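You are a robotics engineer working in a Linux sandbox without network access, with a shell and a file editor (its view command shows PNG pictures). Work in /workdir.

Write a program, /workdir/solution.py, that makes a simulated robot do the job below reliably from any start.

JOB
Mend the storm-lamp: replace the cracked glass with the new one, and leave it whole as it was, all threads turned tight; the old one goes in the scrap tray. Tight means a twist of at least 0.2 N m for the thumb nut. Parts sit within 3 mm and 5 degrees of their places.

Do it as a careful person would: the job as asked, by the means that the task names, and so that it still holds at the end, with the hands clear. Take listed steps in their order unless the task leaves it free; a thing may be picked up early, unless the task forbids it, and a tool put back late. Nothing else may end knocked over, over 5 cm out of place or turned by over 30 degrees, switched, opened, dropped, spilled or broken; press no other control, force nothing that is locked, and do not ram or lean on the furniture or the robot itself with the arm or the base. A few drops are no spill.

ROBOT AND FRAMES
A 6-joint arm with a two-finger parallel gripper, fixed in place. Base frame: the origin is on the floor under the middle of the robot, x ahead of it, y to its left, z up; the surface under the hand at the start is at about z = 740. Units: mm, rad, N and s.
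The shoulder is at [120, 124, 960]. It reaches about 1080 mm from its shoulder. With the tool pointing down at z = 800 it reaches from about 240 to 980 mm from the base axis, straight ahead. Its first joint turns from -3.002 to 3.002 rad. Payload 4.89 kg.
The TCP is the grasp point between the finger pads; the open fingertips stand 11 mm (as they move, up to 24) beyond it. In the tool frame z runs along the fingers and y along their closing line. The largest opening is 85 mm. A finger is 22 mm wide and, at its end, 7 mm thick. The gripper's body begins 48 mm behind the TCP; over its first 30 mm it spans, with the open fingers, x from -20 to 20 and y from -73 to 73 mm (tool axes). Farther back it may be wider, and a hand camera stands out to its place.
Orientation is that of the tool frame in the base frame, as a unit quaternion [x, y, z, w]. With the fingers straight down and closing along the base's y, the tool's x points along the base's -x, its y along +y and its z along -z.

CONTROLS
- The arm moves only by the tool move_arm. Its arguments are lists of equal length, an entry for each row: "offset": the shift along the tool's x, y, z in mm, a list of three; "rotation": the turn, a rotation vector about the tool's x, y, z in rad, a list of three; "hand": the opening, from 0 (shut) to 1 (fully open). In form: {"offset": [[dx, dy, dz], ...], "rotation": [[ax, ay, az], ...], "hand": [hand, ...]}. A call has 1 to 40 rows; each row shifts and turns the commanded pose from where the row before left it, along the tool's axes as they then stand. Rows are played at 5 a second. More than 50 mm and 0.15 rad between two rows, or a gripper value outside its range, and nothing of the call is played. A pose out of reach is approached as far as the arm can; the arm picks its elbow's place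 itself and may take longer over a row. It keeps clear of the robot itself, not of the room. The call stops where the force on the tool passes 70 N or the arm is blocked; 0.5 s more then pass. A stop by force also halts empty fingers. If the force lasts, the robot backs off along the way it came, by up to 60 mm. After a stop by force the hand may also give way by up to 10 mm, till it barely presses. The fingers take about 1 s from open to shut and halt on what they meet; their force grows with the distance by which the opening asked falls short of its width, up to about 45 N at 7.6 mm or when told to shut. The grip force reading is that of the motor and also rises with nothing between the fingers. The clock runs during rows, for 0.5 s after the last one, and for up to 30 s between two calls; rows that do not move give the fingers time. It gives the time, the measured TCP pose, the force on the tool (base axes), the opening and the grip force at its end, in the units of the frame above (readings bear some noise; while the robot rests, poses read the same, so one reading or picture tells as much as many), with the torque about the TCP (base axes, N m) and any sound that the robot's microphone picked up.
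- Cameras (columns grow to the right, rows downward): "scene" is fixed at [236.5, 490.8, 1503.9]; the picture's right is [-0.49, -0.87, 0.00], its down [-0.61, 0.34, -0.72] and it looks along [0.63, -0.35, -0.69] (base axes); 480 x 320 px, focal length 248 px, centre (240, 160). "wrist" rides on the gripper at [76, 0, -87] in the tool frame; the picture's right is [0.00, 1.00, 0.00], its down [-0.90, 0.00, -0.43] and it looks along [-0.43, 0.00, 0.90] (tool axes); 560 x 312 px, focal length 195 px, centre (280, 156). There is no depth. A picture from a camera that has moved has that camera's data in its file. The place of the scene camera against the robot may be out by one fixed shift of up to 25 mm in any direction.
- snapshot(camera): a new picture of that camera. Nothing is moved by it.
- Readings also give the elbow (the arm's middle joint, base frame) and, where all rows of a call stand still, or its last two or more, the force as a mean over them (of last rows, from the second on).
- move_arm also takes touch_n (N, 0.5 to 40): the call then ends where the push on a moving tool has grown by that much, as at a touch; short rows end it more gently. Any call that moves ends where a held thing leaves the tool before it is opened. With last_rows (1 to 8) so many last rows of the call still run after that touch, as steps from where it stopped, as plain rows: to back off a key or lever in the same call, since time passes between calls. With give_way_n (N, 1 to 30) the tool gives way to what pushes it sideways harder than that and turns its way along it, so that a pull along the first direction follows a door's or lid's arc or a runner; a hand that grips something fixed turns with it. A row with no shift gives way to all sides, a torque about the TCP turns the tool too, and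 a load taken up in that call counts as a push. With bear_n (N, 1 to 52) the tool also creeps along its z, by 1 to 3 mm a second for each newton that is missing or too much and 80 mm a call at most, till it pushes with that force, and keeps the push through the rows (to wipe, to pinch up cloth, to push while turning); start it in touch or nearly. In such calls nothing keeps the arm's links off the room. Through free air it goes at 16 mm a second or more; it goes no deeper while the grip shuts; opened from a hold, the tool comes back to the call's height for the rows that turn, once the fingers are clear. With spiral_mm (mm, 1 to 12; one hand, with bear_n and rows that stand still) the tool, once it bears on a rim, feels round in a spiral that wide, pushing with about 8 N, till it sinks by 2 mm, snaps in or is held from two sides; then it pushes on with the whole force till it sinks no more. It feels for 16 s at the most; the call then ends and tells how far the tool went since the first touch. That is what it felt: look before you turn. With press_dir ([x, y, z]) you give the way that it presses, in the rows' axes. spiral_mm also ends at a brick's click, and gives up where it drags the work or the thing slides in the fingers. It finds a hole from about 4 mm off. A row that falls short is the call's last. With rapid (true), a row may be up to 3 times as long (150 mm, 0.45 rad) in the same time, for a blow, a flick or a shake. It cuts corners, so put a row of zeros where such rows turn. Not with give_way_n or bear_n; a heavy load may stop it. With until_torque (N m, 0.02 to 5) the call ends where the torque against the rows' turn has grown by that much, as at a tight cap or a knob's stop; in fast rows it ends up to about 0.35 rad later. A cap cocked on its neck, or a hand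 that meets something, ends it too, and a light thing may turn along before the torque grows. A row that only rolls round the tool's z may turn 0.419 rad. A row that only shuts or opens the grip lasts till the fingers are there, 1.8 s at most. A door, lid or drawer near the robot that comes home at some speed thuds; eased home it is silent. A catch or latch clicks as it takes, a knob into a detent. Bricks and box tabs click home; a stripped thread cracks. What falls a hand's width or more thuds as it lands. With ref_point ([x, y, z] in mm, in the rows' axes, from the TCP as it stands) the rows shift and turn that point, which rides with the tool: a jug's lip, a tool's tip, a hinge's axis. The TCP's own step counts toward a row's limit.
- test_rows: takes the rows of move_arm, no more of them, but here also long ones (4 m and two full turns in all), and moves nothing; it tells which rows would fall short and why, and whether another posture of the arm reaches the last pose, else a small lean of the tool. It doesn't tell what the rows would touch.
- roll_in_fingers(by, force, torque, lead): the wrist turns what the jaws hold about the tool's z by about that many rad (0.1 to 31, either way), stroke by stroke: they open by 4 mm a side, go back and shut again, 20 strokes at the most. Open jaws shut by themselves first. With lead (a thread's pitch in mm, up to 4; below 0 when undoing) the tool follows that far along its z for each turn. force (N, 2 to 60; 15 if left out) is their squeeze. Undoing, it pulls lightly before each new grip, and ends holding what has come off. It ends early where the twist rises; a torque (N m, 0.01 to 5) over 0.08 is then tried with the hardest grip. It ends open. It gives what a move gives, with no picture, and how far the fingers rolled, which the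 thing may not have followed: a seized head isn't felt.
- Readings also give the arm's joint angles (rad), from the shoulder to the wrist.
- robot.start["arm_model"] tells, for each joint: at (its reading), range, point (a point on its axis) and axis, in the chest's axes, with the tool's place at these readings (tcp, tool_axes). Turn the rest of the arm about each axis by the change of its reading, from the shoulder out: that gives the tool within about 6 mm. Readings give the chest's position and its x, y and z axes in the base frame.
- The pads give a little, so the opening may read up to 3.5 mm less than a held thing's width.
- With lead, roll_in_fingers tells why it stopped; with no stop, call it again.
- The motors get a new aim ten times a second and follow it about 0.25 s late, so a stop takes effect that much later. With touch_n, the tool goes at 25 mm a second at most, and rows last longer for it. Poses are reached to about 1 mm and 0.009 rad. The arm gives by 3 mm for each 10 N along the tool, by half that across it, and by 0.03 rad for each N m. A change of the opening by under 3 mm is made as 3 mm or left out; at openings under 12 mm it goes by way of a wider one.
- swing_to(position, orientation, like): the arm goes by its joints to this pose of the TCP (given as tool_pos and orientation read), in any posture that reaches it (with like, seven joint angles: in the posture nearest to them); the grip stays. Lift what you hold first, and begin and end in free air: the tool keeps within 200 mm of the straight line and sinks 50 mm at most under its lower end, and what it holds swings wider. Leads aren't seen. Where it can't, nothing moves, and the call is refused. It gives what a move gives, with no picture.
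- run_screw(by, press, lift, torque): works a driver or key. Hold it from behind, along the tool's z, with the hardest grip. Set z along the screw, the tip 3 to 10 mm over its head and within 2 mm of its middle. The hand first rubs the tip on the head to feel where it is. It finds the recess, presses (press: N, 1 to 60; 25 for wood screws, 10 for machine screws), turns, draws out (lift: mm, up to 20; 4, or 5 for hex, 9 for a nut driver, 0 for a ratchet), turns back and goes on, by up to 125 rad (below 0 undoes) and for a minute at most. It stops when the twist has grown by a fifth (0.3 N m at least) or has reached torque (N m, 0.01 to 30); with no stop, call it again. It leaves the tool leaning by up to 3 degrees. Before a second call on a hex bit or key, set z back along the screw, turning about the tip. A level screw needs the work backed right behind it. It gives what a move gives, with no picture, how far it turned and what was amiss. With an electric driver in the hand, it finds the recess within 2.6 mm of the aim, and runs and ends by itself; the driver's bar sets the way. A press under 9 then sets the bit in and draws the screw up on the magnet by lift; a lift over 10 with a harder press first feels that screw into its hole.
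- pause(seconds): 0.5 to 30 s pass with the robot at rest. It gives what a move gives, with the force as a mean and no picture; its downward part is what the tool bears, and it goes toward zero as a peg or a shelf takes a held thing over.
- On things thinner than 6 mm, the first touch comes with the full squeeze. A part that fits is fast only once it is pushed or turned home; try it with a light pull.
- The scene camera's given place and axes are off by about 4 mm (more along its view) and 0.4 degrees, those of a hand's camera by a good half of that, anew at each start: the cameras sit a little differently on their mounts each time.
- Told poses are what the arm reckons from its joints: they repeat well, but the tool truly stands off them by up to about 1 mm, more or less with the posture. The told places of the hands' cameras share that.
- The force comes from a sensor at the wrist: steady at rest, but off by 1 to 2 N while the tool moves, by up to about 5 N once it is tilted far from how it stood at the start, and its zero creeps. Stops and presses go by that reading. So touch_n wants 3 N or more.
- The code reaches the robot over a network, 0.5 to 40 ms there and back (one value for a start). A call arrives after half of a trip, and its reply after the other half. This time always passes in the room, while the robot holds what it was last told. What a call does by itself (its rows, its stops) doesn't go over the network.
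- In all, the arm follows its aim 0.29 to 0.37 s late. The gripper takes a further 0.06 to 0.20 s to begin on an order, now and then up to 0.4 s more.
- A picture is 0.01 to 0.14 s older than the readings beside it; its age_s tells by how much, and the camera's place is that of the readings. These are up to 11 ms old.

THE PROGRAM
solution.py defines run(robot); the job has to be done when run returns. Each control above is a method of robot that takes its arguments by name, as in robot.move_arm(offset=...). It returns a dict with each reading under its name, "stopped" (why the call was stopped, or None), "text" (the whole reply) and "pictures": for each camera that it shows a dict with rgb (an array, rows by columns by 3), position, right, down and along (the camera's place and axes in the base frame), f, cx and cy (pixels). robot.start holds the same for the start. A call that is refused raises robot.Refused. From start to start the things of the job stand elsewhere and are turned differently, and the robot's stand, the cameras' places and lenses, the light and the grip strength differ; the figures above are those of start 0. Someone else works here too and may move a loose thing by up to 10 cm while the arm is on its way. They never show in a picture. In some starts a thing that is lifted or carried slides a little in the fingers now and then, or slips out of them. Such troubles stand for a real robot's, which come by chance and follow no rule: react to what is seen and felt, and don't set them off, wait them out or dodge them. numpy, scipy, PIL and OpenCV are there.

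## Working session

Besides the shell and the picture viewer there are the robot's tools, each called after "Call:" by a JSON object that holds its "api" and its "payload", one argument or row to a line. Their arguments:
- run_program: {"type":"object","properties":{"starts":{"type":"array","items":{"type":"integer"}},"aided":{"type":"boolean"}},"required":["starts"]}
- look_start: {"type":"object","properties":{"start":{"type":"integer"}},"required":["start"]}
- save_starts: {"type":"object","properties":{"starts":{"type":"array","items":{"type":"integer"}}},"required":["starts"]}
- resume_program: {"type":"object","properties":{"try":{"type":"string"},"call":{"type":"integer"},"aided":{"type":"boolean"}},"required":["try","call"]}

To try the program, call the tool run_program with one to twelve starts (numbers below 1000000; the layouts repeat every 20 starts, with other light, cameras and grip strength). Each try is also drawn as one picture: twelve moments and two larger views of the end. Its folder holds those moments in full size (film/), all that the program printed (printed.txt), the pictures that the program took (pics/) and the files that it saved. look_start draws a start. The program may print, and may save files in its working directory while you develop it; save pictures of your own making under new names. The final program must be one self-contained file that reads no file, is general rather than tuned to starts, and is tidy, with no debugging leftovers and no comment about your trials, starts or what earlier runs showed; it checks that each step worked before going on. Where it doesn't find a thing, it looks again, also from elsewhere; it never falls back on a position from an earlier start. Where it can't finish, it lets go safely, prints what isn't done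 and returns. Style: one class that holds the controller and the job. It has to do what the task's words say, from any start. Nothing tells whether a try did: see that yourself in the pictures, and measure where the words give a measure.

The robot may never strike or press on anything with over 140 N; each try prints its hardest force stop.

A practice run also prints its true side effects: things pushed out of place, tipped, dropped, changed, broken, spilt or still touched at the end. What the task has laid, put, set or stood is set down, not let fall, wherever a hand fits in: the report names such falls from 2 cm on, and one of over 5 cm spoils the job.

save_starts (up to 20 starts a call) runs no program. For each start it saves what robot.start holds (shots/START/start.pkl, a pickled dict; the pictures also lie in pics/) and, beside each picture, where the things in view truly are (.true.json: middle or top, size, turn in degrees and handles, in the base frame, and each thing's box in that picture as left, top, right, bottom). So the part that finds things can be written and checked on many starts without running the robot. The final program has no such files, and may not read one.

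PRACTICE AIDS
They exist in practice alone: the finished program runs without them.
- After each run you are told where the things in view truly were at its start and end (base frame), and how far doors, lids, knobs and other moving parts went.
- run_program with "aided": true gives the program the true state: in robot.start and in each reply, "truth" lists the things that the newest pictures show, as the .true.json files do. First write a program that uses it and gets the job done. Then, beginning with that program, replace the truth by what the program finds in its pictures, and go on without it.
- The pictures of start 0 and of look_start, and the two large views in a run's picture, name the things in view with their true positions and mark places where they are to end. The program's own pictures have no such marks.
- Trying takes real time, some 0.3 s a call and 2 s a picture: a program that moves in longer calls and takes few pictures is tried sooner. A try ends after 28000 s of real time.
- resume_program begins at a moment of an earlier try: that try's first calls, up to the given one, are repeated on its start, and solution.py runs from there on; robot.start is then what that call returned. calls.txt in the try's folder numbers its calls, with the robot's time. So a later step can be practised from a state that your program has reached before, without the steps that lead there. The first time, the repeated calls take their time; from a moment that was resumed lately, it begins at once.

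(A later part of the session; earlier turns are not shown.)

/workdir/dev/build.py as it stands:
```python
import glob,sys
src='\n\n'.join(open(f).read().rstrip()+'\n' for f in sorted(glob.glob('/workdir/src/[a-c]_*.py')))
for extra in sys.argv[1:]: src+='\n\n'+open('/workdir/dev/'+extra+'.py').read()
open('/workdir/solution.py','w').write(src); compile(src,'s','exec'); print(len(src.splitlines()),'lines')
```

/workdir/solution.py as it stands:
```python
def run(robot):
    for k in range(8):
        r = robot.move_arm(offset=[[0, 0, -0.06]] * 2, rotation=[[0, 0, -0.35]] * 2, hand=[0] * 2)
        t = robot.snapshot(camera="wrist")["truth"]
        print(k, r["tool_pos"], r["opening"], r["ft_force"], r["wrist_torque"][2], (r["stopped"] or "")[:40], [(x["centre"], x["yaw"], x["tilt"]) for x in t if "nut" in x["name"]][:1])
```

Call:
{"api": "resume_program", "payload": {
  "try": "038_start458811",
  "call": 87,
  "aided": true
}}

```text
start 458811: the program ran to its end; ended at 183 s after 16 calls; force stops 0; side effects: storm nut1 is still touched; picture: runs/042_start458811/film.png
truly, at the start (base frame, mm): new glass middle [593.0, 180.0, 790.0], turned 94.0 degrees; storm-lamp hood middle [600.0, 310.0, 899.0], turned -90.0 degrees; thumb nut middle [600.0, 370.0, 893.0], turned -90.0 degrees; thumb nut middle [600.0, 250.0, 893.0], turned -90.0 degrees; cracked glass middle [600.0, 310.0, 830.0], turned -90.0 degrees; scrap tray top [721.0, 546.0, 744.0], turned -111.0 degrees
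truly, at the end (base frame, mm): new glass middle [593.0, 180.0, 790.0], turned 94.0 degrees; storm-lamp hood middle [600.0, 310.0, 899.0], turned -90.0 degrees; thumb nut middle [599.0, 370.0, 902.0], turned -43.0 degrees; thumb nut middle [600.0, 250.0, 893.0], turned -90.0 degrees; cracked glass middle [600.0, 310.0, 830.0], turned -90.0 degrees; scrap tray top [721.0, 546.0, 744.0], turned -111.0 degrees; storm-lamp base middle [600.0, 310.0, 818.0], turned -90.0 degrees; scrap tray middle [721.0, 546.0, 755.0], turned -111.0 degrees; leaflet middle [895.0, 60.0, 873.0], turned -94.0 degrees
0 [599.9, 370.4, 917.1] 26.5 [0.1, 0.7, -0.1] -0.15  [([600.0, 370.0, 899.0], 37.0, 0)]
1 [599.9, 370.3, 918.6] 25.9 [0.2, -0.3, 0.6] -0.01  [([600.0, 370.0, 900.0], 77.0, 0)]
2 [599.7, 370.2, 918.3] 25.9 [-0.4, -0.7, 0.4] 0.0  [([600.0, 370.0, 900.0], 117.0, 0)]
3 [599.5, 370.0, 918.9] 25.9 [-0.4, -0.1, 0.1] -0.01  [([600.0, 371.0, 901.0], 157.0, 0)]
4 [599.6, 370.3, 919.5] 25.9 [-0.1, -1.8, 0.2] 0.0  [([600.0, 371.0, 901.0], -163.0, 0)]
5 [599.6, 370.0, 919.1] 25.9 [0.8, -1.6, -0.1] -0.02  [([600.0, 371.0, 901.0], -123.0, 0)]
6 [599.7, 370.1, 919.4] 25.9 [0.6, -0.2, 0.0] -0.02  [([599.0, 371.0, 901.0], -83.0, 0)]
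7 [599.7, 370.1, 920.0] 25.9 [0.0, 0.3, -0.3] -0.01  [([599.0, 370.0, 902.0], -43.0, 0)]
```

```bash
cd /workdir && python dev/build.py && md5sum solution.py && wc -l src/*.py && cat src/c_job.py
```

```text
1451 lines
413131f0c8e8fc1af9bb86bf0f894aea  solution.py
  281 src/a_shapes.py
  394 src/b_vision.py
  772 src/c_job.py
 1447 total
# ------------------------------------------------------------------ the job

LEAD = 1.0 / (2 * np.pi)
TIGHT = 0.33
STILL = np.zeros(3)
TURNS = np.arange(16) * np.pi / 8
STEEPEST = (-0.6, 1.1)
PECKS = [STILL] + [spin(z=step * np.pi / 3 + radius) @ (radius, 0, 0) for radius in (0.9, 1.7) for step in range(6)]
ASIDES = sorted(np.array(list(product(range(-90, 91, 30), range(-90, 91, 30), (0, 25, 60, 120)))), key=np.linalg.norm)


class LampMender:
    """The arm's controller and the job. A step that goes wrong raises RuntimeError and is tried again."""

    def __init__(self, robot):
        self.robot = robot
        self.take(robot.start)
        self.opening = FULLY_OPEN
        self.held = self.grasp = self.grey = self.room = None
        self.camera_fix, self.wide_views, self.failed_grips = np.eye(4), [], []

        # A part is pinched at a height over its foot, a depth beyond the TCP; gape is the opening around it.
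        # entry is how far over its seat it stops when it misses, fair a good enough fit of its outline.
        glass = dict(area=4500, fair=0.42, width=56, gape=FULLY_OPEN, pinch=82, depth=0, entry=8)
        hood = dict(area=5200, fair=0.65, width=44, gape=64, pinch=44, depth=-3, entry=16)
        nut = dict(area=520, fair=0.5, width=26.5, gape=38, pinch=12.5, depth=15.5, entry=6)
        self.base, self.tray = make_thing("base", BASE), make_thing("scrap tray", TRAY)
        self.old_glass = make_thing("cracked glass", OLD_GLASS, **glass)
        self.new_glass = make_thing("new glass", NEW_GLASS, **glass)
        self.hood = make_thing("hood", HOOD, **hood)
        self.nuts = [make_thing(name, NUT, **nut) for name in ("first nut", "second nut")]
        self.parts = [self.old_glass, self.new_glass, self.hood, *self.nuts]
        homes = [GLASS_SEAT * UP, GLASS_SEAT * UP, HOOD_SEAT * UP] + [(x, 0, THREAD_START) for x in ROD_PLACES]
        for part, home in zip(self.parts, homes):
            part.home, part.lost = pose_of(home), False
            part.has_arms, part.is_glass = part is self.hood, "glass" in part.name
        self.old_glass.seat, self.hood.seat = self.old_glass.home, self.hood.home
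        for nut in self.nuts:
            nut.seat = pose_of((nut.home[0, 3], 0, NUT_SEAT))

    def mend(self):
        steps = [("find the lamp", self.find_lamp), ("find the tray and the new glass", self.find_rest)]
        steps += [(f"take off the {part.name}", self.take_off, part) for part in (*self.nuts, self.hood)]
        steps += [("put the cracked glass in the scrap tray", self.scrap, self.old_glass)]
        steps += [(f"fit the {part.name}", self.install, part) for part in (self.new_glass, self.hood)]
        steps += [(f"screw the {nut.name} tight", self.screw_on, nut) for nut in self.nuts]
        steps += [("check the lamp", self.inspect)]
        undone, stuck = [], False
        for words, step, *parts in steps:
            if stuck or not self.succeeds(words, partial(step, *parts)):
                undone.append(words)
                stuck = stuck or self.holds_up(step, *parts)
        print(f"Not done: {'; '.join(undone)}." if undone else "The lamp is mended and the cracked glass is scrapped.")

    def holds_up(self, step, part=None):
        """Whether the later steps depend on one that has failed."""
        if step in (self.take_off, self.scrap):
            return part.seat is not None
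        return step != self.screw_on

    def succeeds(self, words, step):
        for _ in range(8):
            try:
                step()
                return True
            except (RuntimeError, self.robot.Refused) as setback:
                print(f"Setback ({words}): {setback}.")
                self.recover()
        return False

    def recover(self):
        """Put down what is still in the hand, or back out with open fingers."""
        for _ in range(4):
            try:
                self.rows([STILL] * 5, [STILL] * 5)
                if self.held is not None and self.held.seat is None:
                    self.lift(self.top_below(self.held) + 25)
                    self.park()
                else:
                    self.let_go()
                return
            except (RuntimeError, self.robot.Refused) as setback:
                print(f"Setback (free the hand): {setback}.")

    # -------------------------------------------------------------- steps

    def find_lamp(self):
        """Find the lamp, measure it from close by and, with it, the camera's seat on the hand."""
        scene = self.robot.snapshot(camera="scene")["pictures"]["scene"]
        hint = spot_lamp([read_picture(scene, table_colour(scene["rgb"]))], TABLE)
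        places = [] if hint is None else [hint[:3, 3]]
        for place in places + [np.array([600.0, y, TABLE]) for y in (0, 300, -300)]:
            self.wide_views = [self.overlook(place + (0, aside, 0), 470) for aside in (-150, 150, 0)]
            lamp = spot_lamp(self.wide_views, TABLE)
            if lamp is not None:
                self.place_lamp(lamp @ pose_of(turn=spin(z=lamp_heading(self.wide_views, lamp))))
                if self.fit_lamp(self.wide_views, camera_slack=(2, 2, 3, 0.005, 0.005, 0.005)) > 0.5:
                    break
        else:
            raise RuntimeError("no lamp in sight")
        self.camera_fix = inverse(self.wide_views[0].told) @ self.wide_views[0].camera
        self.room = room_map(self.wide_views, TABLE, self.known())
        views = [self.look_from(tool_pose(carried(self.base.pose, (place, 0, height)), roll))
                 for place, height, roll in ((60, 240, 0.8), (60, 210, -2.34), (-60, 240, -0.8), (-60, 210, 2.34))]
        if self.fit_lamp(views, camera_slack=(3, 3, 5, 0.006, 0.006, 0.006)) < 0.65:
            raise RuntimeError("the lamp is not where it seemed to be")
        self.camera_fix = inverse(views[0].told) @ views[0].camera
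        for view in self.wide_views:
            view.camera = view.told @ self.camera_fix

    def find_rest(self):
        self.find_tray()
        self.search(self.new_glass, self.base.pose[:3, 3])
        self.room = room_map(self.wide_views, TABLE, self.known())

    def take_off(self, part):
        if part.lost:
            self.find_again(part)
        if part.seat is None:
            return self.make_ready(part)
        self.sight_lamp(part.home[0, 3])
        self.reach_for(part)
        if part is self.hood:
            self.grip(part)
        else:
            self.unscrew(part)
        self.lift(TABLE + ROD_TOP + 22)
        self.park()

    def scrap(self, glass):
        if glass.lost:
            self.find_again(glass)
        self.find_tray()
        if self.in_tray(glass):
            return
        if glass.seat is None:
            self.make_ready(glass)
        else:
            self.sight_lamp(0)
        over_tray = self.tray.pose @ pose_of((glass.pinch + 70) * UP)
        slant = next((slant for slant in (0, 0.25) if sum(
            reachable(over_tray @ pose_of(turn=pointing_down(turn, slant))) for turn in TURNS) > 3), 0.45)
        self.fetch(glass, slant)
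        self.set_down(shifted(self.tray.pose, 4 * UP), 55)
        self.find_tray()
        if not self.in_tray(glass):
            glass.lost = True
            raise RuntimeError("the cracked glass is not in the tray")

    def install(self, part):
        if part.lost:
            self.find_again(part)
        if part.seat is None:
            self.bring(part)
            self.let_go()
            self.confirm(part)

    def screw_on(self, nut):
        if nut.lost:
            self.find_again(nut)
        if nut.seat is None:
            self.bring(nut)
            self.open_to(nut.gape)
        else:
            self.confirm(nut)
            self.reach_for(nut)
        self.tighten(nut)
        self.let_go()
        nut.seat = pose_of((nut.home[0, 3], 0, NUT_SEAT))
        self.confirm(nut)

    def inspect(self):
        views = self.sight_lamp(0)
        for part in (self.hood, *self.nuts):
            if part.seat is None or not self.sits(part, part.seat, views):
                raise RuntimeError(f"the {part.name} is not in its place")
        self.overlook(self.base.pose[:3, 3] - (120, 0, 0), 450)

    # -------------------------------------------------------------- threads

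    def unscrew(self, nut):
        """Turn the nut between the open fingers off its thread; ends holding it."""
        for _ in range(12):
            self.new_grip(nut, ROLL_LIMIT)
            self.turn_nut(nut, -2 * ROLL_LIMIT, 0.4)
            if nut.seat[2, 3] >= THREAD_START and self.comes_free(nut):
                return
            self.open_to(nut.gape)
        raise RuntimeError("the nut does not come off")

    def comes_free(self, nut):
        """Pull lightly on the held nut, and go back if the thread still holds it."""
        self.rows([STILL] * 3, [STILL] * 3)
        slack = self.reading["mean force"][2]
        self.rows([(0, 0, -0.5)] * 5 + [STILL] * 3, [STILL] * 8)
        if self.reading["mean force"][2] > min(slack, 0) - 2.5:
            nut.pose = shifted(nut.pose, 2.5 * UP)
            return True
        self.rows([(0, 0, 2.5)], [STILL])
        return False

    def tighten(self, nut):
        """Run the nut between the open fingers down its thread and twist it tight."""
        zeros = []
        for _ in range(12):
            zeros.append(self.new_grip(nut, -ROLL_LIMIT))
            while (left := ROLL_LIMIT - roll_of(self.tool)) > 0.1:
                free_run = (nut.seat[2, 3] - NUT_SEAT - 0.4) / LEAD
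                angle, pace = (min(left, free_run), 0.4) if free_run > 0.4 else (left, 0.12)
                if self.turn_nut(nut, angle, pace, until_torque=0.14) and self.twist_home(nut, np.mean(zeros)):
                    return
            self.open_to(nut.gape)
        nut.seat, nut.lost = None, True
        raise RuntimeError("the nut does not get tight")

    def twist_home(self, nut, zero):
        """Turn on in small steps while the twist rises; tells whether it got to tight."""
        twists = []
        while roll_of(self.tool) < ROLL_LIMIT + 0.1:
            self.turn_nut(nut, 0.05, 0.05)
            twists.append(self.reading["wrist_torque"][2] - zero)
            if len(twists) >= 2 and np.mean(twists[-2:]) >= TIGHT:
                return True
            if len(twists) >= 4 and np.mean(twists[-3:]) < 0.06:
                break
        return False

    def new_grip(self, nut, roll):
        """Take the nut anew at one end of the wrist's range; returns what the torque reads with nothing held."""
        self.roll(roll - roll_of(self.tool), 0.4)
        self.settle(tool_pose(grip_on(nut, 0, 0)[:3, 3], roll), 0.7)
        zero = self.reading["wrist_torque"][2]
        self.grip(nut)
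        return zero

    def turn_nut(self, nut, angle, pace, **options):
        """Turn the held nut and follow its thread; tells whether the turn was stopped."""
        before = roll_of(self.tool)
        stopped = self.roll(angle, pace, LEAD, **options)
        height = np.clip(nut.seat[2, 3] - LEAD * (roll_of(self.tool) - before), NUT_SEAT, THREAD_START)
        nut.seat = pose_of((nut.home[0, 3], 0, height))
        self.place_lamp(self.base.pose)
        return stopped

    # -------------------------------------------------------------- handling

    def make_ready(self, part):
        """See to it that a loose part stands on the table where the fingers can take it from above."""
        for _ in range(5):
            if part.seat is not None or (lean(part.pose) < 0.05 and abs(part.pose[2, 3] - TABLE) < 2
                                         and reachable(shifted(tool_pose(part.pose[:3, 3], 0), 190 * UP))):
                return
            self.fetch(part, None)
            self.park()
        raise RuntimeError(f"the {part.name} will not stand")

    def fetch(self, part, slant=0.0):
        self.reach_for(part, slant)
        self.grip(part)
        self.lift(max(lowest(part), TABLE + BURNER_TOP if part.seat is not None else TABLE) + 25)

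    def choose_grip(self, part, slant):
        """The best tool pose around a part: at a slant to its axis or, with none given, so that it can be righted."""
        if slant is not None:
            turns = (0, np.pi) if part.has_arms else TURNS
            return self.roomiest([grip_on(part, turn, slant) for turn in turns], part)
        ranked = []
        for pose in (end_for_end(part), part.pose) if part.is_glass else (part.pose,):
            part.pose = pose
            downhill = np.arctan2(pose[2, 1], pose[2, 0]) if 0.1 < lean(pose) < 3.0 else 0.0
            for turn, slant in product(downhill + TURNS, np.arange(-2.6, 2.65, 0.1)):
                tool = grip_on(part, turn, slant)
                if abs(tool[2, 1]) < 0.3 and STEEPEST[0] < np.arctan2(tool[2, 0], -tool[2, 2]) < STEEPEST[1]:
                    left = abs(slant - np.clip(slant, *STEEPEST))
                    cost = 20 * left + slant ** 2 * (left == 0) + tool[2, 0] ** 2 + 5 * abs(tool[2, 1])
                    ranked.append((cost + self.distrust(tool), tool, pose))
        for needed, (_, tool, part.pose) in product((10, 3), sorted(ranked, key=lambda entry: entry[0])):
            poses = poses_between(self.approach(part, tool), tool, 20)
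            if (all(reachable(pose) and self.clearance(pose, part.gape, part) > needed for pose in poses)
                    and distance_to(part, carried(tool, hand_skin(round(part.gape)))).min() > 2):
                return tool
        raise RuntimeError(f"the fingers cannot get at the {part.name}")

    def distrust(self, tool):
        """A cost for a grip that is like one which has failed."""
        return 15 * sum(apart(tool, other) < 20 and np.linalg.norm(turn_between(tool, other)) < 0.6
                        for other in self.failed_grips)

    @staticmethod
    def approach(part, tool):
        """A tool pose drawn back along the fingers until their tips are clear of a part."""
        nearest = carried(inverse(tool) @ part.pose, part.skin)[:, 2].min()
        return tool @ pose_of(min(nearest - 40, -5) * UP)

    def reach_for(self, part, slant=0.0):
        """Bring the open fingers around a part, looking on the way until it is seen to stand still."""
        leeway = 8 if part.is_glass and slant is None else 2.8
        for _ in range(8):
            goal, before = self.choose_grip(part, slant), part.pose
            self.spread(part.gape)
            self.travel(self.approach(part, goal))
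            if not self.locate(part):
                self.search(part, middle_of(part))
                if slant is not None:
                    self.make_ready(part)
            elif apart(before, part.pose) < leeway:
                shift = part.pose @ inverse(before) if part.has_arms else pose_of((part.pose - before)[:3, 3])
                self.close_in(part, shift @ goal)
< truncated lines 316-491 >
...ity

    def views_of_lamp(self, place, height):
        self.spread(FULLY_OPEN)
        rolls = (0.8, -2.34) if roll_of(self.tool) > -0.8 else (-2.34, 0.8)
        return [self.look_from(tool_pose(carried(self.base.pose, (place, 0, height)), roll)) for roll in rolls]

    def sight_lamp(self, place):
        """Measure the lamp from opposite sides of a place on the line through its rods."""
        for fair in (0.65, 0.55, 0.4):
            before = self.base.pose
            views = self.views_of_lamp(place, 245 if any(part.lost for part in self.parts) else 215)
            if self.fit_lamp(views) > fair and apart(before, self.base.pose) < 4:
                return views
            self.place_lamp(before)
            self.trace_lamp()
        raise RuntimeError("the lamp is not clearly in sight")

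    def trace_lamp(self):
        """Find the lamp anew, for it may have been shifted and turned."""
        lamp = spot_lamp([self.overlook(self.base.pose[:3, 3], 450)], TABLE)
        if lamp is None:
            return
        lamp[:3, :3] = self.base.pose[:3, :3]
        self.place_lamp(lamp)
        views, results = self.views_of_lamp(0, 260), []
        for turn in np.arange(-15, 16) * 0.1:
            self.place_lamp(lamp @ pose_of(turn=spin(z=turn)))
            results.append((self.fit_lamp(views) - 0.01 * abs(turn), self.base.pose))
        self.place_lamp(max(results, key=lambda result: result[0])[1])

    def check_lamp(self, view):
        before = self.base.pose
        there = self.fit_lamp([view], (15, 15, 0, 0, 0, 0)) > 0.45 and apart(before, self.base.pose) < 2.5
        self.place_lamp(before)
        if not there:
            raise RuntimeError("the lamp is no longer where it was")

    def find_tray(self):
        for aside in (0, 250, -250):
            if self.tray.pose is None:
                self.tray.pose = spot_tray(self.wide_views, TABLE, self.known())
            place = self.base.pose[:3, 3] + (0, aside, 0) if self.tray.pose is None else self.tray.pose[:3, 3]
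            view = self.overlook(place, 400)
            self.wide_views.append(view)
            self.tray.pose = spot_tray([view], TABLE, self.known(self.tray, self.old_glass))
            if self.tray.pose is not None:
                return
        raise RuntimeError("no scrap tray in sight")

    def in_tray(self, part):
        return bool((abs(carried(inverse(self.tray.pose), middle_of(part))) < (50, 60, 70)).all())

    def locate(self, part):
        """Look at a part that should be in view and refine its pose; tells whether it is there."""
        view, before = self.look(), part.pose
        if part.seat is not None:
            self.check_lamp(view)
        elif fit(part, [view], self.known(part), STANDING) < part.fair * (1 if lean(before) < 0.1 else 0.6):
            part.pose = before
            return False
        return True

    def find_again(self, part):
        """Find a part that was lost: on the lamp, if it was lost near it, else on the table."""
        near = middle_of(part)
        if np.linalg.norm((near - self.base.pose[:3, 3])[:2]) < 130:
            last, part.pose = part.pose, None
            try:
                views = self.sight_lamp(part.home[0, 3])
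            finally:
                part.pose = last
            if self.sits(part, part.home, views):
                part.seat, part.lost = part.home, False
                return self.place_lamp(self.base.pose)
        self.search(part, near)

    def search(self, part, near):
        """Look for a part around a place, then over the whole table."""
        lamp, others, tried, last = self.base.pose[:3, 3], self.known(part), [], part.pose
        part.pose, part.lost = pose_of((*near[:2], TABLE)), True
        aside = spin(z=len(self.wide_views)) @ (100, 0, 0)
        places = [(near + aside, 380), (near - aside, 380)]
        for place, height in places + [(lamp + (x, y, 0), 470) for x in (-120, 80) for y in (0, -300, 300)]:
            view = self.overlook(place, height)
            self.wide_views.append(view)
            found = [place for place, _, _ in patches(view, part, others, TABLE + part.height / 2)
                     if map_at(self.room, place)[0] > -40]
            for place in sorted(found, key=lambda place: np.linalg.norm(place - near))[:3]:
                if all(np.linalg.norm(place - other) > 30 for other in tried) and self.examine(part, place):
                    if part.has_arms and part.pose[:3, 0] @ last[:3, 0] < 0:
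                        part.pose = part.pose @ pose_of(turn=spin(z=np.pi))
                    part.lost = False
                    return
                tried.append(place)
        part.pose = pose_of((*near[:2], TABLE))
        raise RuntimeError(f"the {part.name} is nowhere in sight")

    def examine(self, part, place):
        """Look at a place from two sides for a part; tells whether it is there."""
        others = self.known(part)
        part.pose = pose_of((*place[:2], TABLE))
        above = np.array([*place[:2], self.top_below(part) + part.height + 70])
        aside = pose_of((35 if part.is_glass else 0, 0, 0))
        views = [self.look_from(tool_pose(above, roll) @ aside) for roll in (1.2, -1.2)]
        for pair in product(*[patches(view, part, others, place[2]) for view in views]):
            point, miss = meeting_point(views, [pixel for _, pixel, _ in pair])
            if miss < 15 and -45 < point[2] - TABLE < 220 and np.linalg.norm((point - place)[:2]) < 70:
                if identify(part, views, others, point, [mask for _, _, mask in pair]) > 0.47:
                    if part.is_glass and part.pose[2, 2] < 0:
                        part.pose = end_for_end(part)
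                    return True
        part.pose = pose_of((*place[:2], TABLE))
        return False

    def check_grasp(self):
        """See how the held part sits in the fingers; tells whether it has slid."""
        part, view = self.held, self.look()
        others, axes, expected = self.known(part), self.tool[:3, :3], part.pose
        results = []
        for sunk, tilt in product((0, 7, 15), (0, -0.15, 0.15)):
            part.pose = shifted(turned(expected, spin(*tilt * axes[:, 1]), self.tool[:3, 3]), sunk * axes[:, 2])
            results.append((fit(part, [view], others, (10, 0.5, 10, 0.02, 0.2, 0.2), axes=axes), part.pose))
        freely, pose = max(results, key=lambda result: result[0])
        part.pose = expected
        firmly = fit(part, [view], others, (2, 0.1, 0, 0, 0, 0.2 if part.has_arms else 0), (4, 3, 2, 2), axes)
        across_sight = np.linalg.norm(np.cross((pose - expected)[:3, 3], unit((expected - view.camera)[:3, 3])))
        slid = (freely > firmly + 0.15 and across_sight > 1.25) or apart(expected, part.pose) > 2.5
        if slid:
            part.pose = pose
        self.grasp = inverse(self.tool) @ part.pose
        return slid

    def sits(self, part, seat, views):
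        """Whether the views show a part on a seat of the lamp."""
        before = part.pose
        wanted = part.pose = self.base.pose @ seat
        slack = (5, 5, 5, 0, 0, 0) if part.is_glass else (5, 5, 5, 0.05, 0.05, 0.1)
        quality = fit(part, views, self.known(part), slack)
        there = quality > part.fair and apart(wanted, part.pose) < 2.8 and lean(part.pose) < 0.08
        part.pose = before
        return there

    def confirm(self, part):
        self.place_lamp(self.base.pose)
        if not self.sits(part, part.seat, self.sight_lamp(part.home[0, 3])):
            part.seat, part.lost = None, True
            raise RuntimeError(f"the {part.name} does not sit right")

    # -------------------------------------------------------------- planning

    def gaps(self, tool, opening, ignored=None):
        """How far the hand at a pose keeps from each other thing; what it holds counts unless it is ignored."""
        points = hand_skin(round(opening))
        if self.held is not None and self.held is not ignored:
            points = np.vstack([points, carried(self.grasp, self.held.skin)])
        points = carried(tool, points)
        heights, knuckles = points[:, 2] - TABLE, wrist_of(tool[:3, 3], tool[:3, 2])[1]
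        return np.array([heights.min() + 12, knuckles[:, 2].min() - TABLE - 75,
                         (map_at(self.room, points) + heights / 5)[heights < 300].min(initial=99),
                         *[distance_to(thing, points).min() for thing in self.known(self.held, ignored)]])

    def clearance(self, tool, opening, ignored=None):
        return self.gaps(tool, opening, ignored).min()

    def roomiest(self, tools, part, roll=None, hover=0):
        """Of some tool poses around a part, one that can be reached, has room, and asks for little turning.

        The hood gets the first where the wrist allows, so that it goes back the same way round.
        """
        if part.has_arms:
            roll = np.clip(roll_of(tools[0]), -0.85, 0.85)
        elif roll is None:
            roll = roll_of(self.tool) / 2
        tools = [tool for tool in tools if reachable(tool) and reachable(shifted(tool, hover * UP))]
        if not tools:
            raise RuntimeError("the place is out of reach")
        return max(tools, key=lambda tool: min(self.clearance(tool, part.gape, part), 16)
                   - abs(roll_of(tool) - roll) - self.distrust(tool))

    def plan_route(self, goal):
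        """Corners of a short, low and clear way to a pose: up, across, perhaps round the lamp, and down."""
        start, level = self.tool, max(self.tool[2, 3], goal[2, 3])

        def raised(pose, rise):
            return within_reach(shifted(pose, (level + rise - pose[2, 3]) * UP))

        if self.room is None:
            return [start, raised(start, 0), raised(goal, 0), goal]
        routes = [[start, goal]]
        for rise in (0, 25, 55, 90, 140, 210):
            first, last = raised(start, rise), raised(goal, rise)
            middle = blended(first, last, 0.5)
            routes.append([start, first, last, goal])
            for angle in TURNS[::2]:
                place = carried(self.base.pose, spin(z=angle) @ (160, 0, middle[2, 3] - TABLE))
                routes.append([start, first, tool_pose(place, roll_of(middle), middle[:3, 2]), last, goal])
        climbing = 0 if self.held is None else 4
        routes.sort(key=lambda route: sum(apart(*leg) for leg in pairwise(route))
                    + climbing * max(pose[2, 3] for pose in route))
        opening = self.reading["opening"]
        ends = [(end, self.gaps(end, opening) - 1.5) for end in (start, goal)]

        def clear(pose, needed):
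            for end, gaps in ends:
                if np.linalg.norm((pose - end)[:2, 3]) < 40:
                    needed = np.minimum(needed, gaps)
            return (reachable(pose) or apart(pose, start) < 60) and (self.gaps(pose, opening) >= needed).all()

        for margin, route in product((20, 10, 4), routes):
            if all(map(reachable, route[1:])) and all(
                    clear(pose, margin) for leg in pairwise(route) for pose in poses_between(*leg, 12, 0.2)):
                return route
        raise RuntimeError("there is no clear way")

    # -------------------------------------------------------------- moving

    def take(self, reading):
        self.reading = reading
        self.tool = pose_of(reading["tool_pos"], Rotation.from_quat(reading["orientation"]).as_matrix())

    def rows(self, offsets, rotations, **options):
        """Play rows; tells whether a touch or a twist that was asked for ended them."""
        for first in range(0, len(offsets), 40):
            shifts, turns = (np.array(rows[first:first + 40], float).tolist() for rows in (offsets, rotations))
            self.take(self.robot.move_arm(offset=shifts, rotation=turns,
                                          hand=[self.opening / FULLY_OPEN] * len(shifts), **options))
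            stopped, part = self.reading["stopped"], self.held
            if part is not None and part.seat is None:
                part.pose = self.tool @ self.grasp
                if self.reading["opening"] < part.width / 2 or "left the tool" in (stopped or ""):
                    self.held, self.opening, part.lost = None, part.gape, True
                    raise RuntimeError(f"the {part.name} has slipped out of the fingers")
            if stopped and options and "asked" in stopped:
                return True
            if stopped:
                raise RuntimeError(stopped)
        return False

    def play(self, poses, **options):
        steps = [inverse(before) @ after for before, after in pairwise([self.tool] + poses)]
        return self.rows([step[:3, 3] for step in steps], [turn_between(np.eye(4), step) for step in steps], **options)

    def move(self, goal, stride):
        self.play(poses_between(self.tool, goal, stride))

    def feel(self, goal, stride, force):
        """Move towards a pose until something pushes back; tells whether anything did."""
        return self.play(poses_between(self.tool, goal, stride), touch_n=force)

    def sink(self, depth, stride, force):
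        return depth > 0 and self.feel(shifted(self.tool, -depth * UP), stride, force)

    def settle(self, goal, tolerance):
        """Close in on a pose. The joints move in small jumps, so the last bit is made up only in part."""
        for _ in range(4):
            off = np.linalg.norm((goal - self.tool)[:3, 3] * (1, 1, 0.5))
            if off < tolerance and np.linalg.norm(turn_between(self.tool, goal)) < 0.006 + 0.006 * tolerance:
                return
            aim = blended(self.tool, goal, 0.6 if off < 1 else 1.0)
            self.play(poses_between(self.tool, aim, 8) + [aim])

    def travel(self, goal):
        poses = []
        for start, end in pairwise(self.plan_route(goal)):
            if apart(start, end) > 1 or np.linalg.norm(turn_between(start, end)) > 0.01:
                poses += poses_between(start, end, 45 if self.held is None else 25) + [end]
        self.play(poses)
        self.settle(goal, 2)

    def roll(self, angle, pace, lead=0.0, **options):
        count = max(int(np.ceil(abs(angle) / pace)), 1)
        return self.rows([lead * angle / count * UP] * count, [angle / count * UP] * count, **options)

    def spread(self, opening):
        """Set the empty fingers to an opening, rising first if they need more room for it."""
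        if self.room is not None and abs(self.reading["opening"] - opening) > 3:
            poses = [within_reach(shifted(self.tool, rise * UP)) for rise in range(0, 200, 20)]
            self.travel(next((pose for pose in poses if self.clearance(pose, opening) > 12), self.tool))
        self.open_to(opening)

    def open_to(self, opening):
        if self.held is not None or opening != self.opening or abs(self.reading["opening"] - opening) > 3:
            self.held, self.opening = None, opening
            self.rows([STILL], [STILL])


def run(robot):
    LampMender(robot).mend()
```

```bash
cd /workdir && sed -n 312,495p src/c_job.py
```

```text
                    return
                self.back_out(part)
        raise RuntimeError(f"the {part.name} does not stay in one place")

    def close_in(self, part, goal):
        self.settle(self.approach(part, goal), 0.7)
        if self.feel(goal, 5, 6) and apart(self.tool, goal) > 4:
            self.failed_grips.append(goal)
            self.back_out(part)
            raise RuntimeError(f"the fingers met something on the way to the {part.name}")
        self.settle(goal, 0.7)

    def grip(self, part):
        self.opening = 0.0
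        self.rows([STILL], [STILL])
        if abs(self.reading["opening"] - part.width) > 3:
            self.failed_grips.append(self.tool)
            part.lost = part.seat is None
            self.open_to(part.gape)
            raise RuntimeError(f"the fingers missed the {part.name}")
        self.failed_grips.clear()
        self.held, self.grasp = part, inverse(self.tool) @ part.pose

    def lift(self, height):
        """Raise the held part straight up until its lowest point is at a height."""
        part = self.held
        part.seat, self.grasp = None, inverse(self.tool) @ part.pose
        for limit, stride in ((12, 3), (np.inf, 12)):
            if height > lowest(part) + 1:
                self.move(within_reach(shifted(self.tool, min(height - lowest(part), limit) * UP)), stride)

    def park(self):
        """Stand the held part on a free spot of the table nearby."""
        part = self.held
        slanted = self.grasp[2, 2] > -0.95
        spots = np.c_[MAP_X.ravel(), MAP_Y.ravel()]
        room = self.room.ravel() - part.radius
        for thing in self.known(part):
            room = np.minimum(room, np.linalg.norm(spots - thing.pose[:2, 3], axis=1) - thing.radius - part.radius)
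        from_shoulder = np.linalg.norm(spots - SHOULDER[:2], axis=1)
        cost = (np.linalg.norm(spots - part.pose[:2, 3], axis=1) + 0.5 * abs(from_shoulder - 480)
                + 5 * np.maximum((110 if slanted else 60) - room, 0) + 1000 * (abs(from_shoulder - 550) > 220))
        self.set_down(pose_of((*spots[cost.argmin()], TABLE)), 25)
        if lean(part.pose) > 0.05 or not self.locate(part):
            self.search(part, middle_of(part))

    def set_down(self, spot, hover):
        """Lower the held part onto a spot, as upright as the hand can bring it, and let go."""
        part, floor = self.held, spot[2, 3]

        def placings():
            slant = np.arctan2(self.grasp[0, 2], -self.grasp[2, 2])
            standing = pose_of(turn=spin(y=np.clip(slant, *STEEPEST) - slant)) @ upright(
                pose_of(turn=pointing_down(0, slant)) @ self.grasp)
            standing[:3, 3] = 0
            standing[2, 3] = -carried(standing, part.skin)[:, 2].min()
            return [spot @ pose_of(turn=spin(z=turn)) @ standing @ inverse(self.grasp) for turn in TURNS]

        for _ in range(2):
            goal = self.roomiest(placings(), part, hover=hover)
            self.travel(shifted(goal, hover * UP))
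            if not self.check_grasp():
                break
        if not self.sink(lowest(part) - floor - 8, 5, 5):
            self.sink(16, 1.5, 4)
        for _ in range(2):
            if lowest(part) > floor + 2:
                self.sink(lowest(part) - floor + 5, 1.5, 4)
        if lowest(part) > floor + 20:
            self.room = np.minimum(self.room, np.hypot(MAP_X - spot[0, 3], MAP_Y - spot[1, 3]))
            self.lift(lowest(part) + 25)
            raise RuntimeError(f"something is in the way of the {part.name}")
        self.let_go()
        if lean(part.pose) < 0.3:
            part.pose = pose_of((*part.pose[:2, 3], floor), upright(part.pose)[:3, :3])

    def bring(self, part):
        """Fetch a part and lower it onto its place on the lamp; ends holding it there."""
        self.make_ready(part)
        self.sight_lamp(part.home[0, 3])
        self.fetch(part)
        hover = (BURNER_TOP if part is self.new_glass else ROD_TOP) + 24 - part.home[2, 3]
        seats = [self.base.pose @ part.home @ pose_of(turn=spin(z=turn)) @ inverse(self.grasp)
                 for turn in ((0, np.pi) if part.has_arms else TURNS)]
        seat = self.roomiest(seats, part, roll=0.0) @ self.grasp
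        across = self.base.pose[:3, 1] * -np.sign(self.base.pose[0, 1])
        for pecks in (PECKS[:7], PECKS):
            self.travel(shifted(seat, 150 * across + hover * UP) @ inverse(self.grasp))
            if self.check_grasp() and part is not self.hood:
                raise RuntimeError(f"the {part.name} has slid in the fingers")
            self.travel(shifted(seat, hover * UP) @ inverse(self.grasp))
            self.check_lamp(self.look())
            if self.insert(seat, pecks):
                part.seat = part.home
                self.place_lamp(self.base.pose)
                return
            self.lift(seat[2, 3] + hover)
        raise RuntimeError(f"the {part.name} does not go into its place")

    def insert(self, seat, pecks):
        """Lower the held part, trying a little to each side if it misses; tells whether it got down to the seat."""
        part = self.held
        self.settle(shifted(seat, (part.pose - seat)[2, 3] * UP) @ inverse(self.grasp), 0.8)
        if self.sink((part.pose - seat)[2, 3] - part.entry - 5, 3, 5):
            return False
        for aside in pecks:
            self.settle(shifted(seat, aside + (part.entry + 3) * UP) @ inverse(self.grasp), 0.4)
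            self.sink(part.entry + 7, 1.2, 4)
            if (part.pose - seat)[2, 3] < 2.6:
                return True
            self.lift(seat[2, 3] + part.entry + 3)
        return False

    def let_go(self):
        part = self.held
        self.open_to(self.opening if part is None else part.gape)
        self.back_out(part)

    def back_out(self, part):
        """Draw the open fingers back from around a part."""
        self.move(within_reach(self.tool @ pose_of(-25 * UP) if part is None else self.approach(part, self.tool)), 12)

    def top_below(self, part):
        """The height of whatever stands under or close around a part."""
        near = [thing for thing in self.known(part)
                if np.linalg.norm((thing.pose - part.pose)[:2, 3]) < thing.radius + part.radius]
        return max([TABLE] + [highest(thing) for thing in near])

    # -------------------------------------------------------------- looking

    def look(self):
        picture = self.robot.snapshot(camera="wrist")["pictures"]["wrist"]
        if self.grey is None:
            self.grey = table_colour(picture["rgb"])
        view = read_picture(picture, self.grey)
        view.camera = view.told @ self.camera_fix
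        fingers = [(finger, self.tool) for finger in finger_pieces(self.reading["opening"])]
        view.hand = grown(painted(view, fingers) >= 0, 2)
        return view

    def look_from(self, tool):
        """A view from a pose, or from the nearest one at which the hand has room."""
        if self.room is not None:
            poses = (within_reach(shifted(tool, shift)) for shift in ASIDES)
            tool = next((pose for pose in poses if self.clearance(pose, self.opening) > 10), shifted(tool, 300 * UP))
        self.travel(within_reach(tool))
        return self.look()

    def overlook(self, place, height):
        """A view straight down on a place from a height over the table."""
        self.spread(FULLY_OPEN)
        axes = pointing_down(0, 0.25)
        return self.look_from(pose_of((place[0] - 30, place[1], TABLE + height) - axes @ CAMERA_PLACE, axes))

    def known(self, *but):
        return [thing for thing in (self.base, self.tray, *self.parts)
                if thing.pose is not None and not any(thing is other for other in but)]

    def place_lamp(self, pose):
        self.base.pose = pose
        for part in self.parts:
            if part.seat is not None:
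                part.pose = pose @ part.seat

    def fit_lamp(self, views, slack=STANDING, **options):
        nuts = [nut for nut in self.nuts if nut.seat is not None]
        pieces = BASE + [SimpleNamespace(**vars(part) | {"points": carried(nut.seat, part.points)})
                         for nut in nuts for part in NUT]
        lamp = SimpleNamespace(pieces=pieces, pose=self.base.pose, height=ROD_TOP)
        for reaches in ((10, 6, 4), (3, 2, 2)):
            quality = fit(lamp, views, self.known(self.base, *nuts), slack, reaches, **options)
            self.place_lamp(lamp.pose)
        return quality

    def views_of_lamp(self, place, height):
        self.spread(FULLY_OPEN)
        rolls = (0.8, -2.34) if roll_of(self.tool) > -0.8 else (-2.34, 0.8)
        return [self.look_from(tool_pose(carried(self.base.pose, (place, 0, height)), roll)) for roll in rolls]

    def sight_lamp(self, place):
        """Measure the lamp from opposite sides of a place on the line through its rods."""
        for fair in (0.65, 0.55, 0.4):
            before = self.base.pose
            views = self.views_of_lamp(place, 245 if any(part.lost for part in self.parts) else 215)
```

```bash
cd /workdir && ls -d */ | head -30; ls tries 2>/dev/null | tail -20; cat dev/log.py; cat dev/lose.py; cat dev/build.py; cat dev/ed.py
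```

```text
dev/
pics/
runs/
shots/
src/
src_023/
start0/
# ---- development logging
import time as _time, pickle as _pickle
np.set_printoptions(precision=1, suppress=True, linewidth=200)
_F = open('log.txt', 'w'); _print = print
def print(*a, **k):
    if 'file' not in k: _print(*a, file=_F, flush=True)
    _print(*a, **k)
_D = {'depth': 0, 'pics': 0, 'calls': 0, 'truth': [], 'fits': []}
def heading(pose): return np.arctan2(pose[1, 0], pose[0, 0])
def _p(pose):
    return 'None' if pose is None else '(%.1f %.1f %.1f h%.1f l%.1f)' % (*pose[:3, 3], np.degrees(heading(pose)), np.degrees(lean(pose)))
def _true(part):
    key = {'base': 'base', 'hood': 'hood', 'first nut': 'nut', 'second nut': 'nut', 'new glass': 'new', 'cracked glass': 'cracked', 'scrap tray': 'tray'}[part.name]
    c = [t for t in _D['truth'] if key in t['name']]
    if not c or part.pose is None: return ''
    t = min(c, key=lambda t: np.linalg.norm(np.array(t.get('centre', t.get('top'))) - middle_of(part)))
    return ' err%s y%s t%s' % (middle_of(part) - t.get('centre', t.get('top')), t['yaw'], t.get('tilt'))
def _say(self, *words): print('%5.0f c%d p%d' % (self.reading['clock'], _D['calls'], _D['pics']), ' ' * _D['depth'], *words, flush=True, file=_F)
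_fit = fit
def fit(thing, *a, **k):
    q = _fit(thing, *a, **k); _D['fits'].append(round(float(q), 2)); _D['last'] = thing.pose; return q
def _wrap(name, after=None, before=False):
    inner = getattr(LampMender, name)
    def outer(self, *a, **k):
        names = [x.name for x in a if hasattr(x, 'name')]
        if before: _say(self, '>', name, *names)
        _D['depth'] += before; n = len(_D['fits'])
        try: r = inner(self, *a, **k)
        finally: _D['depth'] -= before
        if after: _say(self, name, *names, after(self, a, r), _D['fits'][n:][-10:] or '')
        return r
    setattr(LampMender, name, outer)
for _n in ('find_lamp', 'find_rest', 'take_off', 'scrap', 'install', 'screw_on', 'inspect', 'recover', 'search', 'find_again', 'park', 'trace_lamp'):
    _wrap(_n, None, True)
_wrap('fit_lamp', lambda s, a, r: 'n%d %s%s' % (len(a[0]), _p(s.base.pose), _true(s.base)))
_wrap('locate', lambda s, a, r: '%s %s%s' % (r, _p(a[0].pose), _true(a[0])))
_wrap('examine', lambda s, a, r: '%s at %s %s%s' % (r, a[1], _p(a[0].pose), _true(a[0])))
_wrap('sits', lambda s, a, r: '%s %s%s' % (r, _p(inverse(s.base.pose) @ _D['last']), _true(a[0])))
_wrap('choose_grip', lambda s, a, r: '%s %s roll %.2f in part %s' % (a[1], _p(r), roll_of(r), _p(inverse(a[0].pose) @ r)))
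_wrap('insert', lambda s, a, r: r)
_wrap('find_tray', lambda s, a, r: _p(s.tray.pose) + _true(s.tray))
_wrap('check_grasp', lambda s, a, r: '%s %s%s' % (r, _p(pose_of(turn=np.diag([-1., 1, -1])) @ s.grasp), _true(s.held)))
_wrap('feel', lambda s, a, r: '%s %s F%s' % (r, _p(s.held.pose if s.held else s.tool), s.reading['ft_force']))
_wrap('grip', lambda s, a, r: 'o%s g%s F%s' % (s.reading['opening'], s.reading['grip_force'], s.reading['ft_force']))
_wrap('turn_nut', lambda s, a, r: '%s by %.2f z%.2f roll %.2f T%s F%s' % (r, a[1], a[0].seat[2, 3], roll_of(s.tool), s.reading['wrist_torque'][2], s.reading['ft_force']))
_wrap('comes_free', lambda s, a, r: '%s %s' % (r, s.reading.get('mean force')))
def _route(s, a, r):
    if s.room is None: return ''
    g = np.array([s.gaps(p, s.reading['opening']) for leg in pairwise(r) for p in poses_between(*leg, 6, 0.1)])
    names = ['table', 'knuckle', 'room'] + [t.name for t in s.known(s.held)]
    return 'n%d top %.0f min %.1f %s' % (len(r), max(p[2, 3] for p in r), g.min(), names[g.min(axis=0).argmin()])
def _plan(self, goal, inner=LampMender.plan_route):
    r = inner(self, goal); t = _route(self, 0, r)
    if t and float(t.split()[4]) < 12: _say(self, 'route', t)
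    return r
LampMender.plan_route = _plan
_play = LampMender.play
def _settle(self, goal, tol, inner=LampMender.settle):
    seq = []
    def note(): seq.append('%s/%d' % (self.tool[:3, 3] - goal[:3, 3], 1000 * np.linalg.norm(turn_between(self.tool, goal))))
    def play(*a, **k):
        r = _play(self, *a, **k); note(); return r
    note(); self.play = play
    try: inner(self, goal, tol)
    finally: del self.play
    if tol < 0.5 or len(seq) > 4: _say(self, 'settle', tol, *seq)
LampMender.settle = _settle
_look = LampMender.look
def _look2(self):
    v = _look(self); _D['log'].append(('look', _D['pics'], self.reading['opening'], self.tool, self.camera_fix, {t.name: (t.pose, t.seat) for t in self.known()}, _D['truth']))
    _pickle.dump(_D['log'], open('log.pkl', 'wb')); return v
LampMender.look = _look2
_D['log'] = []
class _Spy:
    def __init__(s, robot): s.r = robot; s.start = robot.start; s.Refused = robot.Refused
    def snapshot(s, **k):
        r = s.r.snapshot(**k); _D['pics'] += 1; _D['calls'] += 1; _D['truth'] = r.get('truth', []); return r
    def move_arm(s, **k):
        r = s.r.move_arm(**k); _D['calls'] += 1
        odd = [x for x in r if 'sound' in x or 'reach' in x or 'short' in x]
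        if odd or 'left' in (r['stopped'] or ''): print('   !!', [str(r[x])[:90] for x in odd], r['clock'], r['tool_pos'], (r['stopped'] or '')[:50], file=_F)
        return r
def run(robot):
    m = LampMender(_Spy(robot)); t = _time.process_time()
    m.mend(); _say(m, 'end cpu %.0f' % (_time.process_time() - t), 'fix', _p(m.camera_fix))
_park = LampMender.park
def _lose(self):
    part = self.held
    if part is not self.nuts[1]: return _park(self)
    pose = part.pose
    self.move(tool_pose(np.array([self.tool[0, 3], self.tool[1, 3], 1020.]), roll_of(self.tool)), 25)
    self.move(tool_pose(np.array([230, 500, 1020.]), 0), 25)
    self.open_to(part.gape); part.lost = True; part.pose = pose
    raise RuntimeError('lost on purpose')
LampMender.park = _lose
import glob,sys
src='\n\n'.join(open(f).read().rstrip()+'\n' for f in sorted(glob.glob('/workdir/src/[a-c]_*.py')))
for extra in sys.argv[1:]: src+='\n\n'+open('/workdir/dev/'+extra+'.py').read()
open('/workdir/solution.py','w').write(src); compile(src,'s','exec'); print(len(src.splitlines()),'lines')
"""ed(file, old, new) and fn(file, name, text): replace a top-level function or a method."""
import re
def ed(f,old,new,n=1):
    p='/workdir/'+f; s=open(p).read(); assert s.count(old)>=1,('missing',old[:60]); assert n==0 or s.count(old)==n,('count',s.count(old),old[:60]); open(p,'w').write(s.replace(old,new))
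def fn(f,name,text):
    p='/workdir/'+f; L=open(p).read().split('\n')
    i=[k for k,l in enumerate(L) if re.match(r'\s{0,4}def %s\('%name,l)]; assert len(i)==1,(name,i); i=i[0]
    ind=len(L[i])-len(L[i].lstrip()); j=i+1
    while j<len(L) and (not L[j].strip() or len(L[j])-len(L[j].lstrip())>ind): j+=1
    while not L[j-1].strip(): j-=1
    while L[i-1].strip().startswith('@'): i-=1
    if text: L[i:j]=text.strip('\n').split('\n')
    else:
        while j<len(L) and not L[j].strip(): j+=1
        L[i:j]=[]
    open(p,'w').write('\n'.join(L))
A,B,C='src/a_shapes.py','src/b_vision.py','src/c_job.py'
```

```bash
cd /workdir && ls runs | tail -30; d=runs/038_start458811; ls $d; cat $d/printed.txt; sed -n 70,100p $d/calls.txt | cut -c1-260
```

```text
032_start17555
032_start18656
032_start19757
032_start20858
032_start21959
032_start23060
032_start24161
032_start25262
032_start26368
033_start23060
034_start23060
035_start0
036_start23060
037_start23060
038_start101103
038_start152204
038_start203305
038_start254406
038_start305507
038_start356609
038_start407710
038_start458811
038_start509912
038_start561013
038_start612114
038_start663215
039_start458811
040_start458811
041_start458811
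042_start458811
calls.txt
film
film.png
pics
printed.txt
solution.py
Setback (take off the first nut): the first nut has slipped out of the fingers.
Setback (take off the first nut): stopped in row 14: the held thing left the tool; the commanded pose is now the measured one.
Setback (take off the first nut): the fingers missed the first nut.
Setback (take off the first nut): the fingers missed the first nut.
Setback (take off the first nut): the fingers missed the first nut.
Setback (take off the first nut): the fingers missed the first nut.
Setback (take off the first nut): the fingers missed the first nut.
Setback (take off the first nut): the fingers missed the first nut.
Not done: take off the first nut; take off the second nut; take off the hood; put the cracked glass in the scrap tray; fit the new glass; fit the hood; screw the first nut tight; screw the second nut tight; check the lamp.
70 145.6 s move_arm
71 147.3 s move_arm
72 149.0 s move_arm
73 149.0 s snapshot
74 154.8 s move_arm
75 154.8 s snapshot
76 156.1 s move_arm
77 156.1 s snapshot
78 161.9 s move_arm
79 161.9 s snapshot
80 163.8 s move_arm
81 166.5 s move_arm
82 166.5 s snapshot
83 168.7 s move_arm
84 168.7 s snapshot
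85 171.8 s move_arm
86 172.9 s move_arm
87 174.4 s move_arm
88 178.4 s move_arm
89 180.0 s move_arm
90 182.0 s move_arm
91 183.3 s move_arm
92 185.0 s move_arm
93 186.1 s move_arm
94 186.1 s snapshot
95 191.9 s move_arm
96 191.9 s snapshot
97 193.8 s move_arm
98 193.8 s snapshot
99 195.8 s move_arm
100 195.8 s snapshot
```

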